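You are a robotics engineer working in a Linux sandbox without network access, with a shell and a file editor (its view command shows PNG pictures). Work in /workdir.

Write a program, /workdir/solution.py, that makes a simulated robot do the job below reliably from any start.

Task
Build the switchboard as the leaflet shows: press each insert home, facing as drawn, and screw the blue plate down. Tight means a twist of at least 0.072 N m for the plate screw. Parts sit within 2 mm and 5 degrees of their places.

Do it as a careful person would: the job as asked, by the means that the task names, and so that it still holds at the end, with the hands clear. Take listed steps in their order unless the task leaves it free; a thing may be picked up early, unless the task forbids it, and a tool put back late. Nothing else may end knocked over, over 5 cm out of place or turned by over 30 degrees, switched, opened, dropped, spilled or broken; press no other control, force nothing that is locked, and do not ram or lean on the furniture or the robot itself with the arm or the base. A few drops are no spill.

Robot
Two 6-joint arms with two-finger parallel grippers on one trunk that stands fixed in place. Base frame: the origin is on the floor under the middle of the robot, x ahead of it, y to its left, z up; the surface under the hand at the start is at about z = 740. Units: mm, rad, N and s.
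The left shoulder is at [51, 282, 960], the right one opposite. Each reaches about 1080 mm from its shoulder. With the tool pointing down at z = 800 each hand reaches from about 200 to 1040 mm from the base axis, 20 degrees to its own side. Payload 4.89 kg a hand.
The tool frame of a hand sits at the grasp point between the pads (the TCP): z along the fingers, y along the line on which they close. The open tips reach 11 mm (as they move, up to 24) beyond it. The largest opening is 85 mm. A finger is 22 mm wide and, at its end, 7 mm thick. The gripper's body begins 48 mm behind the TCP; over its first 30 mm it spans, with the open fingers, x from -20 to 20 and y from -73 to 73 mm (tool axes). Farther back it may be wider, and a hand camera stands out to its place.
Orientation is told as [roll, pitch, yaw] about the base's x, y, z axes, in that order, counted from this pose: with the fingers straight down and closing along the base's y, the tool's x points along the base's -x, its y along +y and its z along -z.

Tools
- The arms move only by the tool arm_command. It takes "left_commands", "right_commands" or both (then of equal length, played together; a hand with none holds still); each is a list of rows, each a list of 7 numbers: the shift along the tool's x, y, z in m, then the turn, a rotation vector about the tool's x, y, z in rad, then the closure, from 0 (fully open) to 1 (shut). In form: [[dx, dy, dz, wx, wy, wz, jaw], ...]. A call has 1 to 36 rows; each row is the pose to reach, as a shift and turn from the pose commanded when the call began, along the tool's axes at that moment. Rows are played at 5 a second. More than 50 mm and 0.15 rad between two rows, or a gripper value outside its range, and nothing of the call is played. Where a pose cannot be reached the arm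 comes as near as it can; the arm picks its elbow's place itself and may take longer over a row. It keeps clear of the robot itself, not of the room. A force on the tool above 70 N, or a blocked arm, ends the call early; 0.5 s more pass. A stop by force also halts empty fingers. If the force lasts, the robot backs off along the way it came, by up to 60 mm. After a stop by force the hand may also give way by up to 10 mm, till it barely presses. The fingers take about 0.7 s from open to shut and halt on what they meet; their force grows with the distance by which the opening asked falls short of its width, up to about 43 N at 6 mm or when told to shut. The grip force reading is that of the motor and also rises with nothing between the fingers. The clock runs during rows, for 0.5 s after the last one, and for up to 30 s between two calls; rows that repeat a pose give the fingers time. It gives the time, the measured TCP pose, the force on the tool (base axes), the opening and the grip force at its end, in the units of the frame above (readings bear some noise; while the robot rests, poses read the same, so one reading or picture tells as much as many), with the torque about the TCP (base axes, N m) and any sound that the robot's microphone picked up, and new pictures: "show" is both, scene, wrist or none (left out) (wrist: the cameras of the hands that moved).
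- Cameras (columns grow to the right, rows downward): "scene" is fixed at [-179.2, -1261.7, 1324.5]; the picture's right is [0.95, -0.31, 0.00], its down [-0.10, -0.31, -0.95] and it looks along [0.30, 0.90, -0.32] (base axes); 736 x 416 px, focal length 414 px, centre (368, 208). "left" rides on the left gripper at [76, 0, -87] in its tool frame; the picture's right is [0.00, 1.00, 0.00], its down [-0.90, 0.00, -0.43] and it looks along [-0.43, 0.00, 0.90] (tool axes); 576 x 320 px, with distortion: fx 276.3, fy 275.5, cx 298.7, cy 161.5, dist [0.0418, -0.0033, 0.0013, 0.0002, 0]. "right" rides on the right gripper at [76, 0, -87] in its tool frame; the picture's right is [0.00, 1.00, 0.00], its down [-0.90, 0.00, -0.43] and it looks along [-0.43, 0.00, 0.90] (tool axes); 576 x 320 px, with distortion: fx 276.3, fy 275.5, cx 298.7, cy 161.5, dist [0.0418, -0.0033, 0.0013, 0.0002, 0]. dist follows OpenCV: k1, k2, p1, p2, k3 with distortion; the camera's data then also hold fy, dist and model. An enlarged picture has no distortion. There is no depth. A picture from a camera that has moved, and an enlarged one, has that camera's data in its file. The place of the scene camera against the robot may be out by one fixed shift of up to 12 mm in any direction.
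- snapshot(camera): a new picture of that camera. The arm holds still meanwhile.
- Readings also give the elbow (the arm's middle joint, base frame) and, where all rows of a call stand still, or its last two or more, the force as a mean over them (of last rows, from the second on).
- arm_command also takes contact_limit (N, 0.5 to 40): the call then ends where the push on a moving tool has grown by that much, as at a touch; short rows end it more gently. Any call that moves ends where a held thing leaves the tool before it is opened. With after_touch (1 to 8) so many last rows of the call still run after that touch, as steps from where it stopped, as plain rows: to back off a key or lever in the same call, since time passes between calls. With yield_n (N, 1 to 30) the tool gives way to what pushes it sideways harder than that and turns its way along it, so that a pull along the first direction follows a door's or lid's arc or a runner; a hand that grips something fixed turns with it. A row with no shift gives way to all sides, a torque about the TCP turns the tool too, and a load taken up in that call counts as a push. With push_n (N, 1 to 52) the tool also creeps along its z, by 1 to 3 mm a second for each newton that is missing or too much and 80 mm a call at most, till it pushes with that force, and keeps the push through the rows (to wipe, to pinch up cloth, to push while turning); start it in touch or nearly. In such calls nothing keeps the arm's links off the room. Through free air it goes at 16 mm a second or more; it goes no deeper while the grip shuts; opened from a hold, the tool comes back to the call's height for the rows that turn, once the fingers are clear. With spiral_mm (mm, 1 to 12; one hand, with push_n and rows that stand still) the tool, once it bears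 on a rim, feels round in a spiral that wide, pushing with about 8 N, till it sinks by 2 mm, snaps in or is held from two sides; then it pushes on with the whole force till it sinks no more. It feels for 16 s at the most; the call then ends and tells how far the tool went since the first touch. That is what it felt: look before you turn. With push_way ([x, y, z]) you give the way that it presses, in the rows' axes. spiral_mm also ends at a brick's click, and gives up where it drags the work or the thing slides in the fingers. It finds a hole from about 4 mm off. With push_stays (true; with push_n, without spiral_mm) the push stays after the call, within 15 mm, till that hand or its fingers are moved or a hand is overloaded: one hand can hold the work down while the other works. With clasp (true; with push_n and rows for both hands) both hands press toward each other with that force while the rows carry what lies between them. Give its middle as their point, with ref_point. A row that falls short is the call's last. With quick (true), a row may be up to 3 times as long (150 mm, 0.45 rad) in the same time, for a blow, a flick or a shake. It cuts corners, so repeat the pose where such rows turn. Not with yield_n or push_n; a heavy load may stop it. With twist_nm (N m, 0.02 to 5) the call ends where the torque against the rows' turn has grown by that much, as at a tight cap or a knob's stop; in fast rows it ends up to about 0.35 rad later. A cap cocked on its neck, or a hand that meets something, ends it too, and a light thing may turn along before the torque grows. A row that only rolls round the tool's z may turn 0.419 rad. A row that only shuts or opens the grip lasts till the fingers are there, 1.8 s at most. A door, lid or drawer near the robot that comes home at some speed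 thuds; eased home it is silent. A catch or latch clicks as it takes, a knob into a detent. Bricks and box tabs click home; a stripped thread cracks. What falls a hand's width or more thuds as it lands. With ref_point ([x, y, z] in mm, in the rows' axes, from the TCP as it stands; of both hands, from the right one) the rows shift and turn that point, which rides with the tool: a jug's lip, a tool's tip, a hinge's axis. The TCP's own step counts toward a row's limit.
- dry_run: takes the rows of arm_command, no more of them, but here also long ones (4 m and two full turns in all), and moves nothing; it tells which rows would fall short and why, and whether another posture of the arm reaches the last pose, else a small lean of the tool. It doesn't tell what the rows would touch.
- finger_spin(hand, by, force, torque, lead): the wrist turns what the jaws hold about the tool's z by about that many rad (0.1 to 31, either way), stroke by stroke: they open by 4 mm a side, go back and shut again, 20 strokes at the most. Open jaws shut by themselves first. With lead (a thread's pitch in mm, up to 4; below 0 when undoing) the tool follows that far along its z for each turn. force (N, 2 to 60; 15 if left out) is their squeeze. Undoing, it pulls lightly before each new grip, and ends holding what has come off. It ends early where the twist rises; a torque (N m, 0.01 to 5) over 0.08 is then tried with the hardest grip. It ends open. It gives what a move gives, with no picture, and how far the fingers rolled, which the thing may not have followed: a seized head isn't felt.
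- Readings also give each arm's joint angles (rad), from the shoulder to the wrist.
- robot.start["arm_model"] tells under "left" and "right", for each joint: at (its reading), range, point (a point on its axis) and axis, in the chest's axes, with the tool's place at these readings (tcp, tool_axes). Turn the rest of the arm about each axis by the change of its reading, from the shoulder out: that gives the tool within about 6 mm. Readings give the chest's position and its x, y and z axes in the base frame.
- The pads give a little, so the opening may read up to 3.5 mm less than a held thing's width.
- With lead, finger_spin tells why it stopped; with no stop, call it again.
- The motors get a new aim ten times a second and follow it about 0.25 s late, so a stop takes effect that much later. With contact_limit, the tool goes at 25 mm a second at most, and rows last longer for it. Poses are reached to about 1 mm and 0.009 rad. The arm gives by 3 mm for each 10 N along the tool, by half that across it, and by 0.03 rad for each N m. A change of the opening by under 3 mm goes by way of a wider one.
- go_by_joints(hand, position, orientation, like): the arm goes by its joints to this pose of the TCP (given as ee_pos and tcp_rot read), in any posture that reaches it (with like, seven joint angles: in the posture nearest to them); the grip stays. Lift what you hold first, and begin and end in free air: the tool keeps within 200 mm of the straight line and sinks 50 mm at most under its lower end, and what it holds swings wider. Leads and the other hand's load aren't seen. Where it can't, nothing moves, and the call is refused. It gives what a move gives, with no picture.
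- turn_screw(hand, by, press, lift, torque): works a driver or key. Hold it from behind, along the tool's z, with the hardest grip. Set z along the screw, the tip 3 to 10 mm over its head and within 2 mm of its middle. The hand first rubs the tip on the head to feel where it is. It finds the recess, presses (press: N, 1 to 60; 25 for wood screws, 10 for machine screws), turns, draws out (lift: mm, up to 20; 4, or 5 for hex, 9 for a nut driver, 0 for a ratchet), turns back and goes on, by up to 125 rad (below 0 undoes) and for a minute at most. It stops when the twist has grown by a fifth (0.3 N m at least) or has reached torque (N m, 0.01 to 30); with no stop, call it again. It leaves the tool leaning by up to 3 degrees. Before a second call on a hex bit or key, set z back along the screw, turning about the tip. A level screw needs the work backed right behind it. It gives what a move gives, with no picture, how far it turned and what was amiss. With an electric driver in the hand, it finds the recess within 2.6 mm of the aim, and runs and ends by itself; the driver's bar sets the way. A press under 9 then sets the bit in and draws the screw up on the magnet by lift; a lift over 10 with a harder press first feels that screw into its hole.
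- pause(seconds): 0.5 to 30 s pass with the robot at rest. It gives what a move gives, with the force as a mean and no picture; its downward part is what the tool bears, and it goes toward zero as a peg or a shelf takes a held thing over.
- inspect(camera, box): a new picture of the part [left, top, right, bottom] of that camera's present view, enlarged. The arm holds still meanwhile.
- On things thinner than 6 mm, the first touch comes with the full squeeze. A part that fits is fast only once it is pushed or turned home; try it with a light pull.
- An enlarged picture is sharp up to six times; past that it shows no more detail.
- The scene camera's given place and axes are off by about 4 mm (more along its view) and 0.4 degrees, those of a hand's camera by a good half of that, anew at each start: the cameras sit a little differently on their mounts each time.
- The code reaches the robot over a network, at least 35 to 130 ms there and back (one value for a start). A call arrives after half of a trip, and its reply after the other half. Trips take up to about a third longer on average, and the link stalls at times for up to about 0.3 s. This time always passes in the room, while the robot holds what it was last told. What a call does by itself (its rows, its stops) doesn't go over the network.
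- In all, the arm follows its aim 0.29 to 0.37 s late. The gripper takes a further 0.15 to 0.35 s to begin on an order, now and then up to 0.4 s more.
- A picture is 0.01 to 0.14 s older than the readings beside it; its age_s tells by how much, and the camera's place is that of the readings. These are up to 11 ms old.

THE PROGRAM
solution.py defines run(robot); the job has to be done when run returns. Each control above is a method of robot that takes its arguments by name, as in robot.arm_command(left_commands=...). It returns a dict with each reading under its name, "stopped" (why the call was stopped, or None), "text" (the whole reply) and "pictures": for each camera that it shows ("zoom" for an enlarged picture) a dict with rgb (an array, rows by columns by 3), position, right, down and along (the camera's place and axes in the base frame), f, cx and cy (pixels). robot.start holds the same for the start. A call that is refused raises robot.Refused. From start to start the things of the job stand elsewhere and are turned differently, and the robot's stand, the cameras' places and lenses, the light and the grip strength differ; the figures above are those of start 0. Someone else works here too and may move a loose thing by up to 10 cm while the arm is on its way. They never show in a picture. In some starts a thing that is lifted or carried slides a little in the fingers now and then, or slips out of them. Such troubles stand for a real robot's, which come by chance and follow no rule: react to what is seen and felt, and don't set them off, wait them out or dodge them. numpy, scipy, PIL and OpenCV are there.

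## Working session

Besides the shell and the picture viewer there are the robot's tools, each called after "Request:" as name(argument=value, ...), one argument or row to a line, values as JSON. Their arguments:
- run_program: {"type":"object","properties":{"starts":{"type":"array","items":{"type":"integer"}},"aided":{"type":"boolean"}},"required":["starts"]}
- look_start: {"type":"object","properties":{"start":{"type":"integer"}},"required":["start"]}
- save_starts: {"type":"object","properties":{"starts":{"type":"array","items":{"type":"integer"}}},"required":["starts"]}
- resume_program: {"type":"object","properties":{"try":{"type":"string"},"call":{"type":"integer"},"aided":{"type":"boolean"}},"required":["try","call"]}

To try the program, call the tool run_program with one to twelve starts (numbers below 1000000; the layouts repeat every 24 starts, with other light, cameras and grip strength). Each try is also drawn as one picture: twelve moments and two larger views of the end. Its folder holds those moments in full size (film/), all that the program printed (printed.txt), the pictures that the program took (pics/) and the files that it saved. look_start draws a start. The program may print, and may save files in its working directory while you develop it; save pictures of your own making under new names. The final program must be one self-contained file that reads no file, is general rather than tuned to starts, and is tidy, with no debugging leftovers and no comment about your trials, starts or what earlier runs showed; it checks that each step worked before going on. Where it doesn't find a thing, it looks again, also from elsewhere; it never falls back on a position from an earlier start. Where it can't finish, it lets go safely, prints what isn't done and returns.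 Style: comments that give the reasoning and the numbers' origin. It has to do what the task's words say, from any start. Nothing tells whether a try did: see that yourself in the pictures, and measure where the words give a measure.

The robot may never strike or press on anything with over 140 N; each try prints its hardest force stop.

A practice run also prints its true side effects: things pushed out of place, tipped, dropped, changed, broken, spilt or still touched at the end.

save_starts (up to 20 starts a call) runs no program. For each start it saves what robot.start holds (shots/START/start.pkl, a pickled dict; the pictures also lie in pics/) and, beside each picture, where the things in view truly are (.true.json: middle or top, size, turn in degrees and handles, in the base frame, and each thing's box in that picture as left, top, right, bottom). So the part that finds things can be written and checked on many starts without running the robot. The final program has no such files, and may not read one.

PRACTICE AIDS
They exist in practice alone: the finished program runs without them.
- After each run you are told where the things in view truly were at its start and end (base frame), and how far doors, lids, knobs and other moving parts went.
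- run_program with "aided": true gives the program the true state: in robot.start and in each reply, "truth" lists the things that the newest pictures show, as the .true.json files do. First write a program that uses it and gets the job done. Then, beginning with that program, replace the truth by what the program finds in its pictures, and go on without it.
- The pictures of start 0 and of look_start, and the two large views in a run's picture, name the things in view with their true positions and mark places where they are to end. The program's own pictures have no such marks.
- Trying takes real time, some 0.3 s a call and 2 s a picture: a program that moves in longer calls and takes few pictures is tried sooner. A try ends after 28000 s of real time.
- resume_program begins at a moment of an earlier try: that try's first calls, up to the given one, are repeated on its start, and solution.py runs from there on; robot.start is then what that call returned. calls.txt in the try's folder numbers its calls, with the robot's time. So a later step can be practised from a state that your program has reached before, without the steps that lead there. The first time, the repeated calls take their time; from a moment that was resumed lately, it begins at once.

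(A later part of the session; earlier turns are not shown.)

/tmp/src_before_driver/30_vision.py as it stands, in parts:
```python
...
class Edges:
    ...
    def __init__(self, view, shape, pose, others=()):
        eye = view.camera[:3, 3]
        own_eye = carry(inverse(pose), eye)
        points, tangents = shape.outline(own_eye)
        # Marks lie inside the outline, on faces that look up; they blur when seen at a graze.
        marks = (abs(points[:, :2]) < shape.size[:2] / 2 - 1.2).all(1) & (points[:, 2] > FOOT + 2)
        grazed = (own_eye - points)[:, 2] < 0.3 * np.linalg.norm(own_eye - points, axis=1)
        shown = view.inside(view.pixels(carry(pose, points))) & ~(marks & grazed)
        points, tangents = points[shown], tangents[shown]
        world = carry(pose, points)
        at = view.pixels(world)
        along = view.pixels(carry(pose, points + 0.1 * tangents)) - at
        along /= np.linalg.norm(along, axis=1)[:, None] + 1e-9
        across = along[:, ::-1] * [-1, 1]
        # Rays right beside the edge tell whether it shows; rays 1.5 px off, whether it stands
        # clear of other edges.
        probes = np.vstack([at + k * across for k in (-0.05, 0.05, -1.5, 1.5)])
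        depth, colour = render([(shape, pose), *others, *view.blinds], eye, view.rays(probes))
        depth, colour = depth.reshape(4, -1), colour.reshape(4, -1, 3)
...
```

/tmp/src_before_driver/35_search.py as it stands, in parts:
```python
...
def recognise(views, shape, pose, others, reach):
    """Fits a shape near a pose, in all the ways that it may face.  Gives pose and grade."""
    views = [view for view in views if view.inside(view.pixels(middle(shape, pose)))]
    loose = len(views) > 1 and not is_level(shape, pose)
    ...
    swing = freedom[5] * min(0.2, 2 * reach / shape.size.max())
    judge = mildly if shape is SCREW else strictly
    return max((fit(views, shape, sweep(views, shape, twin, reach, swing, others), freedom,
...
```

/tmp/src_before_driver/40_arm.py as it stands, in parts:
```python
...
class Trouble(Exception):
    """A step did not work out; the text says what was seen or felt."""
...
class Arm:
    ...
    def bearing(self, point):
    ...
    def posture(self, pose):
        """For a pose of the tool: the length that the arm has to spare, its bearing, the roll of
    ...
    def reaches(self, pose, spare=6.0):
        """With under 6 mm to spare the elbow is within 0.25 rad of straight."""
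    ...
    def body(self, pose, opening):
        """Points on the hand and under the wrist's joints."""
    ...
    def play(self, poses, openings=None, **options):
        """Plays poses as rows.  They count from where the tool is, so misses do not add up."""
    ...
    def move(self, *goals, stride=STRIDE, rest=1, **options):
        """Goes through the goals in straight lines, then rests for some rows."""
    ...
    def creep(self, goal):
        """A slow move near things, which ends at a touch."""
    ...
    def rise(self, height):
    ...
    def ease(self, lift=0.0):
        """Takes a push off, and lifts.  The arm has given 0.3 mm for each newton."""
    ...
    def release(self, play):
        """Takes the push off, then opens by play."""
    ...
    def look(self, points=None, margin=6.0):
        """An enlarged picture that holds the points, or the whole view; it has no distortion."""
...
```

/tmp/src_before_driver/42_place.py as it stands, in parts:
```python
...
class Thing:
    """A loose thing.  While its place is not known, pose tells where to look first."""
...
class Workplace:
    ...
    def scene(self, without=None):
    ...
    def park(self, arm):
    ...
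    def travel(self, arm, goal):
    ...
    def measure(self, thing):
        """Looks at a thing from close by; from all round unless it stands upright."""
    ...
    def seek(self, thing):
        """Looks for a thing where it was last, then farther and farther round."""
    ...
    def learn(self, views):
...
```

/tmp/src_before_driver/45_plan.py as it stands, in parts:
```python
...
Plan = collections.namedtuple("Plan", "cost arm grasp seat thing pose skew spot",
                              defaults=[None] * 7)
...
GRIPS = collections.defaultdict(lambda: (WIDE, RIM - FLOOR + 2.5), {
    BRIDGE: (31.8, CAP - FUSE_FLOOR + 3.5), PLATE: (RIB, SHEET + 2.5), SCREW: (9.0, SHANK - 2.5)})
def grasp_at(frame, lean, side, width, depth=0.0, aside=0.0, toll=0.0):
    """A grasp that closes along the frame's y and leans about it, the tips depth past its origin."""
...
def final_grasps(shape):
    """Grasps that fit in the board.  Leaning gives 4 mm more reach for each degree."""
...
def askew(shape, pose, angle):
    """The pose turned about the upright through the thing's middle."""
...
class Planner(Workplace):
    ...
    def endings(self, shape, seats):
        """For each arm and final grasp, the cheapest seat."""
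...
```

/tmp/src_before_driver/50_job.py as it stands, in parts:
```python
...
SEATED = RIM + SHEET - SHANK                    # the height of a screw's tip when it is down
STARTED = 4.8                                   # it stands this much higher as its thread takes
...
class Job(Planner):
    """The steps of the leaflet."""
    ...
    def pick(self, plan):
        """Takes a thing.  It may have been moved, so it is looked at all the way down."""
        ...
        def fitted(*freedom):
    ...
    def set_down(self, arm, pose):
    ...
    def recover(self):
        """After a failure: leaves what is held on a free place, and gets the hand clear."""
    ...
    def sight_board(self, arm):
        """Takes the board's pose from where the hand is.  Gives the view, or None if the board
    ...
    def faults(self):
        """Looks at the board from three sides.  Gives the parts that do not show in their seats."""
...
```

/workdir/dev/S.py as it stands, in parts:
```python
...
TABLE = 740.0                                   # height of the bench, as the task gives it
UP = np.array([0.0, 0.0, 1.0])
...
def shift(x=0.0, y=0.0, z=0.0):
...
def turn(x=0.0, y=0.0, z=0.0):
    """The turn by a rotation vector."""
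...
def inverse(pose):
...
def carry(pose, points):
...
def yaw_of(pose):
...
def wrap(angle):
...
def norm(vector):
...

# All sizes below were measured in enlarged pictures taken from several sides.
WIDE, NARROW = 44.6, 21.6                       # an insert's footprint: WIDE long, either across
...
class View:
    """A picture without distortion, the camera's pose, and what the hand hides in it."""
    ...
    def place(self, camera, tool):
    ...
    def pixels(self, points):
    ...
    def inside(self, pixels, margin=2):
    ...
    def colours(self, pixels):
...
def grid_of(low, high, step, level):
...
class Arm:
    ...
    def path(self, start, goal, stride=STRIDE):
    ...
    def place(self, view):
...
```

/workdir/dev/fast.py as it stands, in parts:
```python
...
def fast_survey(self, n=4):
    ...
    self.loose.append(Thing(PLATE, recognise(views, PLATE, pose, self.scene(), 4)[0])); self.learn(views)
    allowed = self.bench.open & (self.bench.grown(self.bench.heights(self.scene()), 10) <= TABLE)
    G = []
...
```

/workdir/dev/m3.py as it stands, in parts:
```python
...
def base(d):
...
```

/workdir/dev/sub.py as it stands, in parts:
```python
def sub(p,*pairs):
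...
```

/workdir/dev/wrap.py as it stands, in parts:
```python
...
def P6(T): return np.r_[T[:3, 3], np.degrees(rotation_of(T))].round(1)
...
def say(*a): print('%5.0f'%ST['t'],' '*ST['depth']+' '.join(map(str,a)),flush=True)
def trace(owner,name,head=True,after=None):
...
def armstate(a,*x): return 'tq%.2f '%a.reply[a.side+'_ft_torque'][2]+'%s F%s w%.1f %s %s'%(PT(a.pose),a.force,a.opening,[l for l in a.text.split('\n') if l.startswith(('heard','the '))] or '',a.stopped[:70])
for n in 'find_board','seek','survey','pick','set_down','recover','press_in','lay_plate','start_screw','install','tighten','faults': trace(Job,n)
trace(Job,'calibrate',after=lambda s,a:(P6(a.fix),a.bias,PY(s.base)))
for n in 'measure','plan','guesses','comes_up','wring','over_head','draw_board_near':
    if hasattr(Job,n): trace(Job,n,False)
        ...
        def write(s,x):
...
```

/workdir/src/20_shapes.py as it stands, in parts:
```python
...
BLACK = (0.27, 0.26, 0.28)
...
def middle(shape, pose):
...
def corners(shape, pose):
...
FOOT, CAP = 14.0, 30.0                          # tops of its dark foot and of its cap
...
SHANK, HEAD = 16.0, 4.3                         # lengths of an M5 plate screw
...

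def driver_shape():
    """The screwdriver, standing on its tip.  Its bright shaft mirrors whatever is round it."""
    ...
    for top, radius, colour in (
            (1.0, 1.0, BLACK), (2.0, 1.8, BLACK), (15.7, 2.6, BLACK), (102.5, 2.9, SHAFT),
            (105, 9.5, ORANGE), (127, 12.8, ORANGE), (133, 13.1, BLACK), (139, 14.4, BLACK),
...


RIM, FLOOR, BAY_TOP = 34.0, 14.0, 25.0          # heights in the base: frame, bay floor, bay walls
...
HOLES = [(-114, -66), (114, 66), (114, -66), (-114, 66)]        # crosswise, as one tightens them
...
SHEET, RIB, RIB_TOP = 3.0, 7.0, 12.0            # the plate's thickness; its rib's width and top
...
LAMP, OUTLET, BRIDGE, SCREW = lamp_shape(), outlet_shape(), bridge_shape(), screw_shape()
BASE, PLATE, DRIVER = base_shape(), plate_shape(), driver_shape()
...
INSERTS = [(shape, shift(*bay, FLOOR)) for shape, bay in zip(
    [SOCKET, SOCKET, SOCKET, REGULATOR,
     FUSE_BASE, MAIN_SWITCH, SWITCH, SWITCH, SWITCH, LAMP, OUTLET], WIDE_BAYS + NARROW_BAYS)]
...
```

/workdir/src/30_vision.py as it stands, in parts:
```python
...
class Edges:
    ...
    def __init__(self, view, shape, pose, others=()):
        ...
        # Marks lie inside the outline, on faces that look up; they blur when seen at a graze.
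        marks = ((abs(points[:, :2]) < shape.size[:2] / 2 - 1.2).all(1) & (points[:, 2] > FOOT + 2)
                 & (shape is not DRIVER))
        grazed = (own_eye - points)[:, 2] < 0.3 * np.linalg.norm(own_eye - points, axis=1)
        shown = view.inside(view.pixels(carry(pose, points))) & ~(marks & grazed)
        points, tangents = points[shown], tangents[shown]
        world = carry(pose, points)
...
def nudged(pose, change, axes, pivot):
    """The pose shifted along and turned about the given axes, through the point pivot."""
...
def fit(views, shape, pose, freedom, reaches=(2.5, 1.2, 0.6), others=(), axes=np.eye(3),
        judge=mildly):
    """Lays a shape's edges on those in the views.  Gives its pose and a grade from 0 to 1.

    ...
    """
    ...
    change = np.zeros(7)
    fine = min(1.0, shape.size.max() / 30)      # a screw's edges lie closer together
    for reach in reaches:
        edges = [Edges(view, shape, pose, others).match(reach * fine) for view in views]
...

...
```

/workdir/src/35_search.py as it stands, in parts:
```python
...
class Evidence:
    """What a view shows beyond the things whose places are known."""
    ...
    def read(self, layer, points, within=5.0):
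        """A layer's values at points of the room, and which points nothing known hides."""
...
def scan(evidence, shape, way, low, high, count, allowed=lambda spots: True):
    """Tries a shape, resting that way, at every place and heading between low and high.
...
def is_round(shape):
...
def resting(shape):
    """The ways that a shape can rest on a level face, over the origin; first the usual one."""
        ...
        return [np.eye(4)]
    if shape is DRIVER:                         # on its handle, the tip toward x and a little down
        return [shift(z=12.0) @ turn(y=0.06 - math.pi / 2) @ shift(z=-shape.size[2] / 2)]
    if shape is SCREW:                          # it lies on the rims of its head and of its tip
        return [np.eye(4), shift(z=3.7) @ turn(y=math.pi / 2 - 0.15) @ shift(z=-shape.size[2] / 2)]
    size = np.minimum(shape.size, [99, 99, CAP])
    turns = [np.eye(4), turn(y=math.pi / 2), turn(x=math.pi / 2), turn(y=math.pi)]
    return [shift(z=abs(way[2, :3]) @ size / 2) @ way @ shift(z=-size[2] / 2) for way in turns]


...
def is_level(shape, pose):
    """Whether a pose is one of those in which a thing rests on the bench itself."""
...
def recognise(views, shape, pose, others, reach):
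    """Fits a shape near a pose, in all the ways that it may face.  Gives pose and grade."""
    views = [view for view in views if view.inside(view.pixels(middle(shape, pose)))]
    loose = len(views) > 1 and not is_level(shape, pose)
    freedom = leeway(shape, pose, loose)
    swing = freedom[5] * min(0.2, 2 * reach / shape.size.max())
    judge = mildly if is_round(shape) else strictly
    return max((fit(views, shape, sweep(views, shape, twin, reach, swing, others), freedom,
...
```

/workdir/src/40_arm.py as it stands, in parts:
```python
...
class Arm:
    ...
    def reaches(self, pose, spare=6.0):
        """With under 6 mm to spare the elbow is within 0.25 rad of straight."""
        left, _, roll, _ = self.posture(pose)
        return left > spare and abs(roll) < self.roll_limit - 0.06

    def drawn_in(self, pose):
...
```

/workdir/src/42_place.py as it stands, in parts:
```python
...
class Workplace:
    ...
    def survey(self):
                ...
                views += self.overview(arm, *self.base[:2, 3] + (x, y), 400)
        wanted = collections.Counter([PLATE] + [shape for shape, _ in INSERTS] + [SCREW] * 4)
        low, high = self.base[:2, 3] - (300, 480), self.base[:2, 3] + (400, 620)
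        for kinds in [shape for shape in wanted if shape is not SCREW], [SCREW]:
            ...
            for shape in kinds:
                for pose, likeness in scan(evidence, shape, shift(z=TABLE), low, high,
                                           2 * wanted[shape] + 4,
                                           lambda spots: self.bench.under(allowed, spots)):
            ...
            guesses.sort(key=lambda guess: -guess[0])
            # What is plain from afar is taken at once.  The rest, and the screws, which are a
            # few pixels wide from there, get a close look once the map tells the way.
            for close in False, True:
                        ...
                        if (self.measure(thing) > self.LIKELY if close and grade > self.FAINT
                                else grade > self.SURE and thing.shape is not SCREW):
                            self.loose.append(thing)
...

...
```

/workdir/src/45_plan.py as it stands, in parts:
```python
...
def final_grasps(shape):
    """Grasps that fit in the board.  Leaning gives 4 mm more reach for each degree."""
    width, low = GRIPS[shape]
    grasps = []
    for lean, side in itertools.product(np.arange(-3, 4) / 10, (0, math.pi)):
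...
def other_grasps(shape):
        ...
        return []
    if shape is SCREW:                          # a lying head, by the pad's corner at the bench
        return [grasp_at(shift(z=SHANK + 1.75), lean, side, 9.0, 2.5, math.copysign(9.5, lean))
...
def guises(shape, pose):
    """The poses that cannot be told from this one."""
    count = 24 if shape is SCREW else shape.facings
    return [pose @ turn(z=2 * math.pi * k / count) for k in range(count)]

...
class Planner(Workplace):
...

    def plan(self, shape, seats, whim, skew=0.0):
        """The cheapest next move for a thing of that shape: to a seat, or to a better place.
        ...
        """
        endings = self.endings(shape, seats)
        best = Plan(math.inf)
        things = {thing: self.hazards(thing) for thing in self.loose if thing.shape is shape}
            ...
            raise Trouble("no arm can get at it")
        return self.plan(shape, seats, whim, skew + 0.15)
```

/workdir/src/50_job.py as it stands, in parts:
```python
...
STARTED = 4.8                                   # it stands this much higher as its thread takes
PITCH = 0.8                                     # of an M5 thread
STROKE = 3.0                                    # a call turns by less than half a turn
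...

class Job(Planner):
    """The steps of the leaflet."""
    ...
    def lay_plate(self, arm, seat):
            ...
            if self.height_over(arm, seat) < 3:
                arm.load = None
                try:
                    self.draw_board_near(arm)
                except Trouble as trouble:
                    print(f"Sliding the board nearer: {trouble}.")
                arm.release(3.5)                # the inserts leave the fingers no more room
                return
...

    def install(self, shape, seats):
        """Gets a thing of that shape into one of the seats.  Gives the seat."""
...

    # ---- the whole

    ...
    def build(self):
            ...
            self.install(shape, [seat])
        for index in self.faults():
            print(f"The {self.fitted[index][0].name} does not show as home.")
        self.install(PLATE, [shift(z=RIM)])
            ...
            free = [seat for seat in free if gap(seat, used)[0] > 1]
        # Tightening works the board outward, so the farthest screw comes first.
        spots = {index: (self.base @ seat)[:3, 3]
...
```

View /workdir/v/a.png

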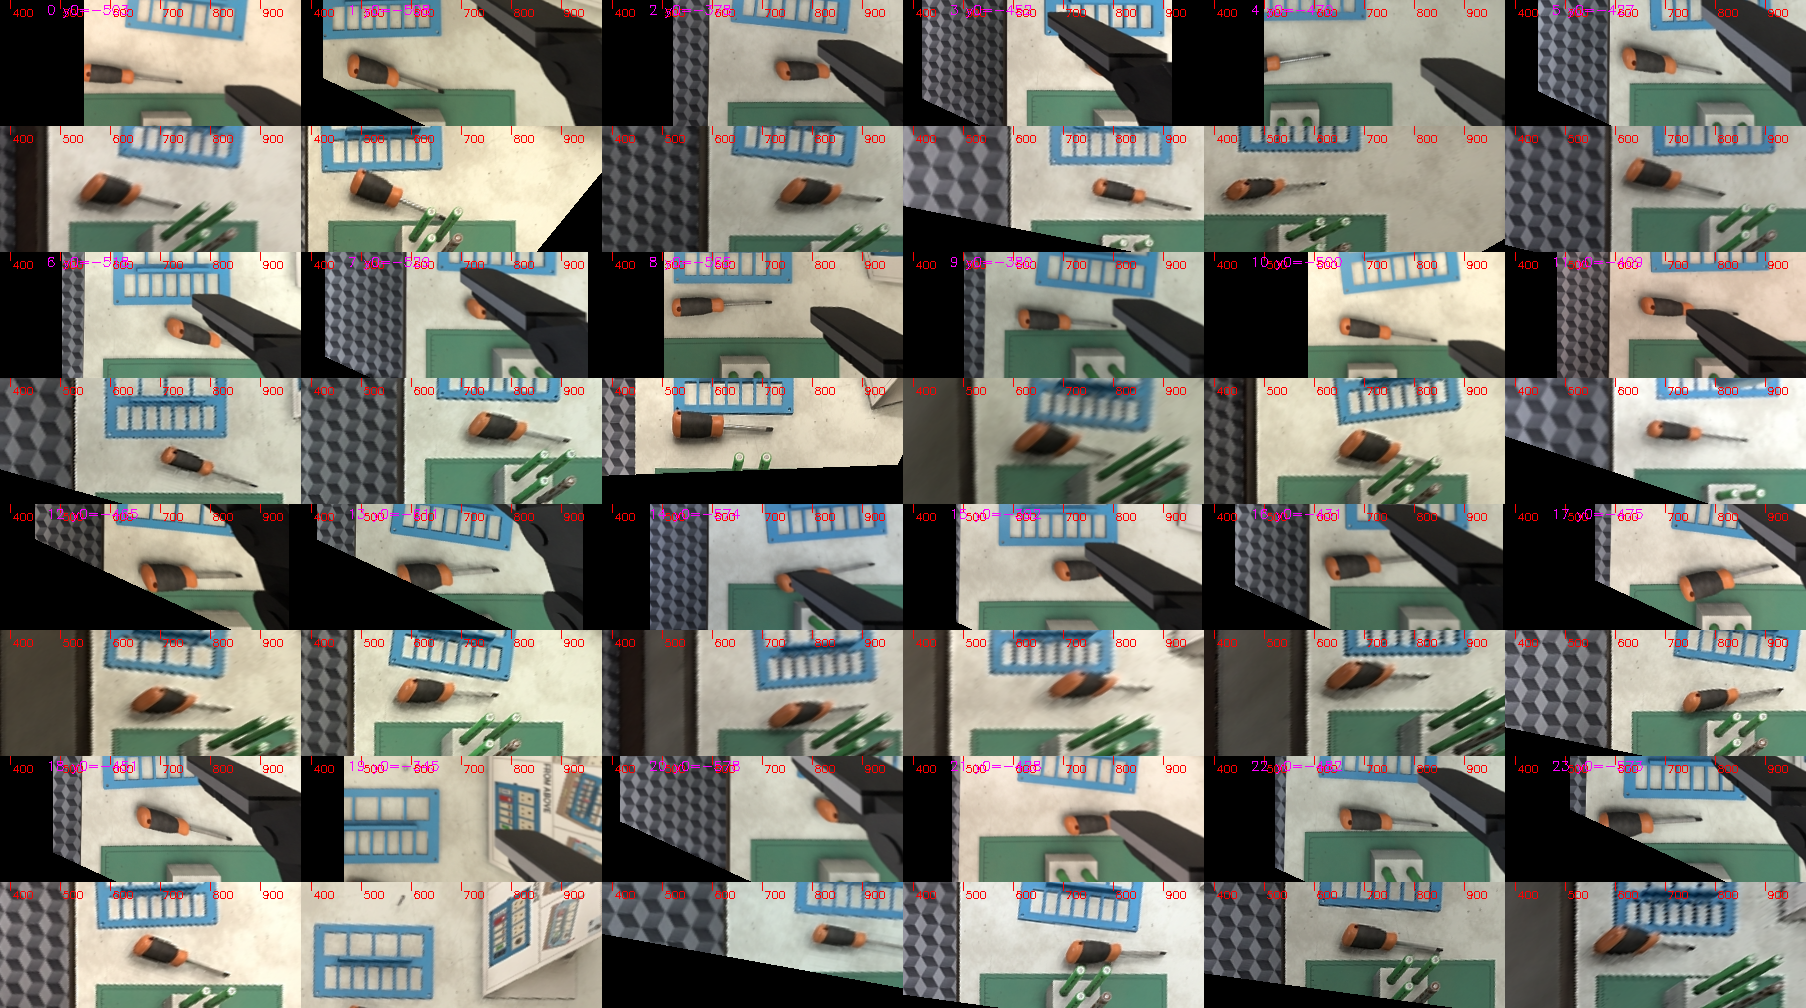

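```bash
cd /workdir && python3 - <<'E'
import sys; sys.path.insert(0,'dev')
from S import *
st=pickle.load(open('shots/19/start.pkl','rb')); out=[]
for cam in 'right','scene':
    pic=st['pictures'][cam]; v=View(pic,[]); v.place(v.stated,np.eye(4))
    low=np.array([300,-850]); g=grid_of(low,low+(700,700),1.5,TABLE+15)
    px=v.pixels(g); im=v.colours(px)*v.inside(px)[...,None]; im=im.astype(np.uint8)[::-1].copy()
    for x in range(400,1000,100): cv2.putText(im,'|'+str(x),(int((x-300)/1.5),16),0,.35,(255,0,0))
    for y in range(-800,-150,100): cv2.putText(im,'_'+str(y),(0,int((-150-y)/1.5)),0,.35,(255,0,0))
    out.append(im)
cv2.imwrite('v/a.png',np.hstack(out)[...,::-1])
E
```

```text
(no output)
```

View /workdir/v/a.png

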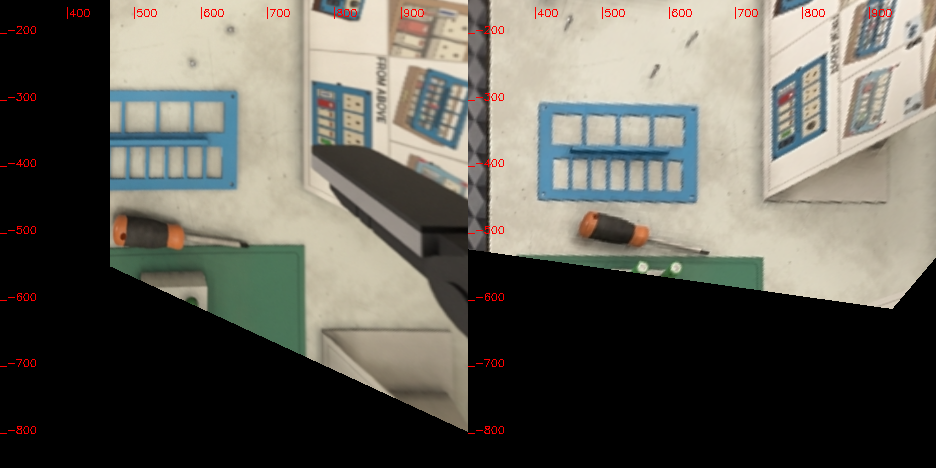

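```bash
cd /workdir && python3 - <<'E'
import sys,re; sys.path.insert(0,'dev')
from sub import sub
sub('src/20_shapes.py',
'''def driver_shape():''','''BIT = 15.7                                      # the length of the screwdriver's black tip


def driver_shape():''','(15.7, 2.6, BLACK)','(BIT, 2.6, BLACK)')
sub('src/30_vision.py',
'''        marks = ((abs(points[:, :2]) < shape.size[:2] / 2 - 1.2).all(1) & (points[:, 2] > FOOT + 2)
                 & (shape is not DRIVER))
        grazed = (own_eye - points)[:, 2] < 0.3 * np.linalg.norm(own_eye - points, axis=1)
        shown = view.inside(view.pixels(carry(pose, points))) & ~(marks & grazed)
''','''        marks = (abs(points[:, :2]) < shape.size[:2] / 2 - 1.2).all(1) & (points[:, 2] > FOOT + 2)
        grazed = (own_eye - points)[:, 2] < 0.3 * np.linalg.norm(own_eye - points, axis=1)
        if shape is DRIVER:                     # its handle looks much alike from both ends
            marks, grazed = points[:, 2] < BIT + 1, False
        shown = view.inside(view.pixels(carry(pose, points))) & ~(marks & grazed)
''',
'''    fine = min(1.0, shape.size.max() / 30)      # a screw's edges lie closer together
''','''    fine = {SCREW: 0.68, DRIVER: 1.6}.get(shape, 1.0)   # edges close together; a rough model
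''')
sub('src/35_search.py',
'''    loose = len(views) > 1 and not is_level(shape, pose)
''','''    loose = len(views) > 1 and (shape is DRIVER or not is_level(shape, pose))
''','judge = mildly if is_round(shape) else strictly','judge = mildly if shape is SCREW else strictly')
sub('src/40_arm.py',
'''        """With under 6 mm to spare the elbow is within 0.25 rad of straight."""
        left, _, roll, _ = self.posture(pose)
        return left > spare and abs(roll) < self.roll_limit - 0.06
''','''        """With under 6 mm to spare the elbow is within 0.25 rad of straight.  Within 200 mm of
        the arm's foot the wrist would meet the robot's body."""
        left, _, roll, joints = self.posture(pose)
        return (left > spare and abs(roll) < self.roll_limit - 0.06
                and norm((joints[1] - self.foot)[:2]) > 200)
''')
sub('src/42_place.py',
'''[shape for shape, _ in INSERTS] + [SCREW] * 4)
        low, high = self.base[:2, 3] - (300, 480),''','''[shape for shape, _ in INSERTS] + [SCREW] * 4)
        low, high = self.base[:2, 3] - (300, 620),''',
'collections.Counter([PLATE] + ','collections.Counter([PLATE, DRIVER] + ',
'''scan(evidence, shape, shift(z=TABLE), low, high,
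                                           2 * wanted[shape] + 4,''','''scan(evidence, shape, shift(z=TABLE) @ resting(shape)[0],
                                           low, high, 2 * wanted[shape] + 4,''',
'''The rest, and the screws, which are a
            # few pixels wide from there, get a close look once the map tells the way.''','''The rest, and screws and screwdriver, whose
            # tips are a few pixels wide from there, get a close look once the map tells the way.''',
'grade > self.SURE and thing.shape is not SCREW','grade > self.SURE and not is_round(thing.shape)')
sub('src/45_plan.py',
'''    width, low = GRIPS[shape]
''','''    if shape is DRIVER:
        # From behind it cannot be taken off the bench, nor would an upright hand reach the far
        # holes.  Held aslant at its collar, it has its tip in the camera's view; the pads'
        # corners stay 3 mm over the bench.
        return [grasp_at(shift(z=112), 0.72, math.pi, 26.0, 3.0)]
    width, low = GRIPS[shape]
''',
'''    if shape is SCREW:                          # a lying head''','''    if shape is DRIVER:                         # from above, at its centre of gravity
        return [grasp_at(shift(z=150), lean, side, 33.0, 7.0)
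                for lean in (1.2, 1.5, 1.8) for side in (0, math.pi)]
    if shape is SCREW:                          # a lying head''',
'''    count = 24 if shape is SCREW else shape.facings
''','''    if shape is DRIVER:                         # its grasps come from its x, so that is to be up
        return [pose @ turn(z=math.atan2(pose[2, 1], pose[2, 0]))]
    count = 24 if shape is SCREW else shape.facings
''',
'def plan(self, shape, seats, whim, skew=0.0):','def plan(self, shape, endings, whim, skew=0.0):',
'''        endings = self.endings(shape, seats)
        best = Plan(math.inf)''','''        best = Plan(math.inf)''',
'return self.plan(shape, seats, whim, skew + 0.15)','return self.plan(shape, endings, whim, skew + 0.15)')
s=open('src/50_job.py').read()
a=s.index('PITCH = 0.8'); b=s.index('class Job')
s=s[:a]+'\n\n'+s[b:]
a=s.index('                arm.load = None\n                try:\n                    self.draw_board_near'); b=s.index('                arm.release(3.5)')
s=s[:a]+s[b:]
a=s.index('    def install('); b=s.index('    # ---- the whole')
s=s[:a]+'''    def use(self, shape, endings, work):
        """Takes a thing of that shape and does the work with it; after a failure, anew."""
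        failures = 0
        for _ in range(self.TRIES):
            for thing in self.loose:
                if thing.shape is shape and not thing.known:
                    self.seek(thing)
            try:
                plan = self.plan(shape, endings(), 0.3 * max(0, failures - 1))
                self.pick(plan)
                if plan.seat is not None:
                    work(plan.arm, plan.seat)
                    return plan
                self.set_down(plan.arm, plan.spot)
            except Trouble as trouble:
                print(f"The {shape.name}: {trouble}; trying again.")
                failures += 1
                self.recover()
        raise Trouble(f"the work with the {shape.name} failed again and again")

    def install(self, shape, seats):
        """Gets a thing of that shape into one of the seats.  Gives the seat."""
        plan = self.use(shape, lambda: self.endings(shape, seats),
                        {PLATE: self.lay_plate, SCREW: self.start_screw}.get(shape, self.press_in))
        self.loose.remove(plan.thing)
        self.fitted.append((shape, shift(z=STARTED * (shape is SCREW)) @ plan.seat))
        plan.arm.rise(30)
        return plan.seat

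    # ---- tightening

    def poised(self, arm, point, swing=0.0):
        """The tool's pose that has the screwdriver upright, its tip at that point.  The hand is
        on the arm's side of it, swung round it by that angle."""
        return shift(*point) @ turn(z=arm.bearing(point) + math.pi + swing) @ inverse(arm.held)

    def check_driver(self, arm):
        """It may have slid down between the pads, or swung about their axis."""
        pose, view = arm.load.pose, arm.look(corners(DRIVER, arm.load.pose))
        starts = [nudged(pose, np.array([0, 0, -drop, 0, swing, 0]), pose[:3, :3],
                         middle(DRIVER, pose)) for drop in (0, 5) for swing in (0, -0.07, 0.07)]
        seen, grade = max((fit([view], DRIVER, start, (1, 0.3, 3, 0.02, 0.05, 0), (3, 1.5, 0.6),
                               self.scene(), pose[:3, :3], strictly) for start in starts),
                          key=lambda result: result[1])
        if grade < self.FAINT:
            raise Trouble("it does not show in the fingers as it was taken")
        arm.held, arm.load.pose = inverse(arm.pose) @ seen, seen

    def find_tip(self, arm, spot):
        """A picture tells the line on which the tip lies; a touch on the plate, where on it."""
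        point = carry(self.base, spot)
        arm.creep(self.poised(arm, point + 10 * UP))
        arm.play(arm.path(arm.pose, self.poised(arm, point - 8 * UP), 1.5), contact_limit=2.0)
        if not arm.stopped:
            raise Trouble("its tip does not meet the plate")
        pose = arm.load.pose
        view = arm.look(carry(pose, [[0, 0, 0], [0, 0, BIT]]), 10)
        eye = view.camera[:3, 3]
        slide = (pose[:3, 3] - eye) * (point[2] - pose[2, 3]) / (pose[2, 3] - eye[2])
        seen, grade = fit([view], DRIVER, shift(*slide) @ pose, (3, 3, 0.01, 0, 0, 0),
                          (2, 1, 0.4), self.scene(), judge=strictly)
        arm.held, arm.load.pose = inverse(arm.pose) @ seen, seen
        return grade

'''+s[b:]
a=s.index('        # Tightening works the board outward'); b=s.index('        for index in self.faults():\n            print(f"Not done')
s=s[:a]+s[b:]
open('src/50_job.py','w').write(s)
sub('dev/wrap.py',"'install','tighten','faults': trace(Job,n)","'install','tighten','faults','use','find_tip','check_driver','put_back':\n    if hasattr(Job,n): trace(Job,n)",
"'wring','over_head','draw_board_near'","'stroke'")
sub('dev/fast.py',"""    allowed = self.bench.open""","""    G = []
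    for pose, l in scan([Evidence(v, self.scene()) for v in views], DRIVER, shift(z=TABLE) @ resting(DRIVER)[0], low - (0, 140), self.base[:2, 3] + (200, -250), 3):
        pose, g = recognise(views, DRIVER, pose, self.scene(), 4); G.append((g + l, Thing(DRIVER, pose)))
    t = max(G, key=lambda g: g[0])[1]; self.measure(t); self.loose.append(t); self.learn(views)
    allowed = self.bench.open""")
E
cat > dev/xf.py <<'E'

# ---- dev: strokes with the side-held driver
def _build(self):
    self.park(self.arms[1]); fast_survey(self, 4)
    arm = self.arms[0]; robot = arm.robot
    listed = [t['centre'] for t in robot.start['truth'] if t['name'] == 'plate screw']
    self.install(PLATE, [shift(z=RIM)])
    keep = [t for t in self.loose if t.shape is SCREW and any(norm(t.pose[:2, 3] - c[:2]) < 10 for c in listed)]
    if keep: self.loose = keep + [t for t in self.loose if t.shape is not SCREW]
    free = sorted([shift(x, y, SEATED) for x, y in HOLES], key=lambda s: norm(((self.base @ s)[:3, 3] - arm.foot)[:2]))
    self.install(SCREW, [free[1]])
    seat = self.fitted[1][1]; hx, hy = seat[:2, 3]
    def truth():
        T = robot.snapshot(camera=arm.side)['truth']; p = (self.base @ seat)[:2, 3]
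        return [(t['yaw'], t['centre'][2]) for t in T if t['name'] == 'plate screw' and norm(np.array(t['centre'][:2]) - p) < 12]
    def twist():
        tip = arm.load.pose[:3, 3]; return arm.reply['right_ft_torque'][2] + np.cross((arm.pose[:3, 3] - tip) / 1000, arm.force)[2]
    def tip(): return carry(inverse(self.base), arm.load.pose[:3, 3]) - [hx, hy, RIM + SHEET]
    def st(): return 'tip%s F%s tw%.3f %s %s' % (tip(), arm.force, twist(), arm.stopped[20:60], [l for l in arm.text.split('\n') if l.startswith(('heard', 'the '))] or '')
    def zoom():
        p = arm.load.pose; v = arm.look(carry(p, [[0, 0, -4], [0, 0, BIT]]), 8)
        q, g = fit([v], DRIVER, p, (3, 3, 0.01, 0, 0, 0), (2, 1, 0.4), self.scene(), judge=strictly); return q
    def work(arm, _):
        home = arm.load.pose
        arm.rise(130)
        spot = np.array([hx - 15 * np.sign(hx), hy, RIM + SHEET])
        self.travel(arm, self.poised(arm, carry(self.base, spot) + 45 * UP)); self.check_driver(arm); self.sight_board(arm)
        say('HELD', P6(arm.held), arm.opening)
        self.find_tip(arm, spot); say('HELD', P6(arm.held), st())
        arm.move(shift(z=16) @ arm.pose, stride=5); zoom(); self.sight_board(arm)
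        S = 0.88; top = HEAD + STARTED + 2; swing = 0.0
        for k in range(34):
            P = carry(self.base, [hx, hy, RIM + SHEET + top])
            n = math.ceil((S - swing) / 0.14)
            if k == 0: arm.move(self.poised(arm, P + 3 * UP), stride=5)
            arm.play([self.poised(arm, P, a) for a in np.r_[swing, np.linspace(swing, S, n + 1), S]])
            a0 = st()
            if k < 3 or k % 5 == 0: zoom()
            start = self.poised(arm, P, S); way = list(map(float, -start[2, :3]))
            if k < 4:
                arm.play([start] * 8, push_n=8, push_way=way); a1 = st(); zoom(); P = np.r_[P[:2], arm.load.pose[2, 3]]; rest = 2
            else: a1 = ''; rest = 6
            arm.play([self.poised(arm, P, a) for a in np.r_[[S] * rest, np.linspace(S, -S, 14 if k > 1 else 27)[1:], -S]], push_n=8, push_way=way, twist_nm=0.12)
            a2 = st(); stopped = arm.stopped
            swing = wrap(yaw_of(arm.load.pose) - arm.bearing(P) - math.pi)
            if k < 3 or k % 5 == 0 or stopped: zoom()
            say('K', k, a0, '|', a1, '|', a2, 'swing %.2f' % swing, truth())
            top = max(tip()[2] + 5, HEAD + 2); arm.ease(4)
            if k % 5 == 4: self.sight_board(arm)
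            if stopped and k > 15: break
        arm.rise(150)
        pose = next(p for p in (askew(DRIVER, home, a) for a in (0, .1, -.1, .2, -.2, .3, -.3)) if arm.reaches(p @ inverse(arm.held)))
        self.travel(arm, shift(z=130) @ pose @ inverse(arm.held)); self.check_hold = self.check_driver; self.set_down(arm, shift(z=-12) @ pose)
    self.TRIES = 2
    self.use(DRIVER, lambda: [Plan(0.0, arm, final_grasps(DRIVER)[0], np.eye(4))], work)
Job.build=_build
E
dev/mk.sh dev/wrap.py dev/fast.py dev/xf.py; python3 dev/t27.py runs/020_start{0,1} runs/021_start2 | cut -c1-70
```

```text
runs/020_start0 [6, 7, 8, 9, 15, 16, 17, 18] 21.5s
   l0.87 g0.78 [-102.48 -400.82    9.32] -7.5 (13.665084280278222, 0.1
   l0.80 g0.35 [-209.18 -391.56   12.  ] 179.1 (13.52755998152823, 0.0
   l0.67 g0.01 [-142.4   574.22   19.87] 145.9 (12.64574117633813, 0.0
   l0.65 g0.01 [-55.75 580.71   6.56] 45.1 (13.977764431755956, 0.0736
   l0.62 g0.01 [-171.15   93.     14.34] 88.8 (20.611376293273672, 0.2
   l0.61 g0.01 [-173.59  -41.2     5.78] -90.9 (4.306193024047205, 0.1
runs/020_start1 [6, 7, 8, 9, 15, 16, 17, 18] 5.8s
   l0.80 g0.30 [-115.93 -367.31    9.78] 159.6 (2.3792217224713905, 0.
   l0.76 g0.73 [ -20.34 -401.82    8.06] -19.6 (36.74871263298018, 0.2
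   l0.70 g0.00 [-88.11 508.89  13.17] -145.9 (11.120757684682493, 0.08
   l0.68 g0.01 [  9.2  591.39   9.03] 42.9 (11.983948657731448, 0.0497
   l0.61 g0.00 [ 63.34 208.94  10.48] -19.1 (16.608744192638756, 0.117
   l0.61 g0.00 [-38.11 241.76   6.76] 161.6 (24.389750071822196, 0.263
runs/021_start2 [6, 7, 8, 9, 15, 16, 17, 18] 5.9s
   l0.83 g0.01 [ -59.22 -387.27   10.16] 176.0 (3.483859857933348, 0.0
   l0.83 g0.57 [  44.32 -392.32    8.56] -2.4 (5.488055503839623, 0.08
   l0.70 g0.00 [-83.83 480.93  14.76] -146.3 (19.506861895092573, 0.15
   l0.68 g0.00 [ 11.59 546.99   4.55] 37.2 (17.20628514429972, 0.08802
   l0.64 g0.30 [-58.24 111.48  16.62] -101.5 (27.231128149745192, 0.20
   l0.60 g0.01 [-10.17 223.74   9.18] 54.1 (18.091360109393953, 0.0779
```

Request:
run_program(
  starts=[5,8],
  aided=true,
)

```text
start 5: the program ran to its end; ended at 268 s after 132 calls; force stops 0; side effects: none; picture: runs/028_start5/film.png
truly, at the start (base frame, mm): wooden switchboard base middle [805.0, -52.0, 757.0], turned -98.0 degrees; blue face plate middle [797.0, -284.0, 746.0], turned 2.0 degrees; three pin socket middle [978.0, 13.0, 755.0], turned -78.0 degrees; three pin socket middle [650.0, 407.0, 755.0], turned 23.0 degrees; three pin socket middle [786.0, 355.0, 755.0], turned 19.0 degrees; iron regulator middle [884.0, 131.0, 759.0], turned 68.0 degrees; fuse base middle [801.0, 184.0, 755.0], turned 147.0 degrees; red main switch middle [667.0, 170.0, 757.0], turned 75.0 degrees; cream switch middle [779.0, 434.0, 757.0], turned -121.0 degrees; cream switch middle [813.0, 125.0, 757.0], turned 70.0 degrees; cream switch middle [650.0, 332.0, 757.0], turned 130.0 degrees; green pilot lamp middle [662.0, 260.0, 756.0], turned 114.0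 degrees; black charging outlet middle [947.0, 296.0, 755.0], turned -138.0 degrees; white fuse bridge middle [716.0, 188.0, 752.0], turned -9.0 degrees; plate screw middle [742.0, 139.0, 750.0], turned 0.0 degrees; plate screw middle [953.0, -45.0, 750.0], turned 64.0 degrees
truly, at the end (base frame, mm): wooden switchboard base middle [805.0, -53.0, 757.0], turned -98.0 degrees; blue face plate middle [805.0, -53.0, 780.0], turned -98.0 degrees; three pin socket middle [650.0, 407.0, 755.0], turned 23.0 degrees; three pin socket middle [786.0, 355.0, 755.0], turned 19.0 degrees; iron regulator middle [884.0, 131.0, 759.0], turned 68.0 degrees; fuse base middle [801.0, 184.0, 755.0], turned 147.0 degrees; red main switch middle [667.0, 170.0, 757.0], turned 75.0 degrees; cream switch middle [779.0, 434.0, 757.0], turned -121.0 degrees; cream switch middle [813.0, 125.0, 757.0], turned 70.0 degrees; cream switch middle [650.0, 332.0, 757.0], turned 130.0 degrees; green pilot lamp middle [662.0, 260.0, 756.0], turned 114.0 degrees; black charging outlet middle [947.0, 296.0, 755.0], turned -138.0 degrees; white fuse bridge middle [716.0, 188.0, 752.0], turned -9.0 degrees; plate screw middle [854.0, -175.0, 776.0], turned -78.0 degrees; plate screw middle [630.0, 49.0, 750.0], turned 121.0 degrees
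213s real, 93 calls, 41 views
Stopped: the work with the screwdriver failed again and again.  Not put in: scre

start 8: the program ran to its end; ended at 548 s after 262 calls; force stops 0; side effects: none; picture: runs/028_start8/film.png
truly, at the start (base frame, mm): wooden switchboard base middle [685.0, -190.0, 757.0], turned -91.0 degrees; blue face plate middle [645.0, -430.0, 746.0], turned 0.0 degrees; three pin socket middle [727.0, 32.0, 755.0], turned 166.0 degrees; three pin socket middle [780.0, 171.0, 755.0], turned 87.0 degrees; three pin socket middle [606.0, 291.0, 755.0], turned -4.0 degrees; iron regulator middle [597.0, 87.0, 759.0], turned 100.0 degrees; fuse base middle [622.0, 22.0, 755.0], turned 92.0 degrees; red main switch middle [838.0, 79.0, 757.0], turned 134.0 degrees; cream switch middle [878.0, 14.0, 757.0], turned -26.0 degrees; cream switch middle [929.0, 111.0, 757.0], turned -8.0 degrees; cream switch middle [641.0, 152.0, 757.0], turned -53.0 degrees; green pilot lamp middle [857.0, 278.0, 756.0], turned -91.0 degrees; black charging outlet middle [550.0, -272.0, 755.0], turned 108.0 degrees; white fuse bridge middle [493.0, 61.0, 752.0], turned -7.0 degrees; plate screw middle [579.0, -192.0, 750.0], turned 24.0 degrees; plate screw middle [790.0, 20.0, 750.0], turned 151.0 degrees
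truly, at the end (base frame, mm): wooden switchboard base middle [684.0, -190.0, 757.0], turned -90.0 degrees; blue face plate middle [684.0, -191.0, 780.0], turned -90.0 degrees; three pin socket middle [727.0, 32.0, 755.0], turned 166.0 degrees; three pin socket middle [780.0, 171.0, 755.0], turned 87.0 degrees; three pin socket middle [606.0, 291.0, 755.0], turned -4.0 degrees; iron regulator middle [597.0, 87.0, 759.0], turned 100.0 degrees; fuse base middle [622.0, 22.0, 755.0], turned 92.0 degrees; red main switch middle [838.0, 79.0, 757.0], turned 134.0 degrees; cream switch middle [878.0, 14.0, 757.0], turned -26.0 degrees; cream switch middle [929.0, 111.0, 757.0], turned -8.0 degrees; cream switch middle [641.0, 152.0, 757.0], turned -53.0 degrees; green pilot lamp middle [857.0, 278.0, 756.0], turned -91.0 degrees; black charging outlet middle [550.0, -272.0, 755.0], turned 108.0 degrees; white fuse bridge middle [493.0, 61.0, 752.0], turned -7.0 degrees; plate screw middle [619.0, -76.0, 775.0], turned -114.0 degrees; plate screw middle [791.0, -265.0, 750.0], turned 65.0 degrees
515s real, 171 calls, 75 views
The plate: it is not between the fingers; trying again.
```

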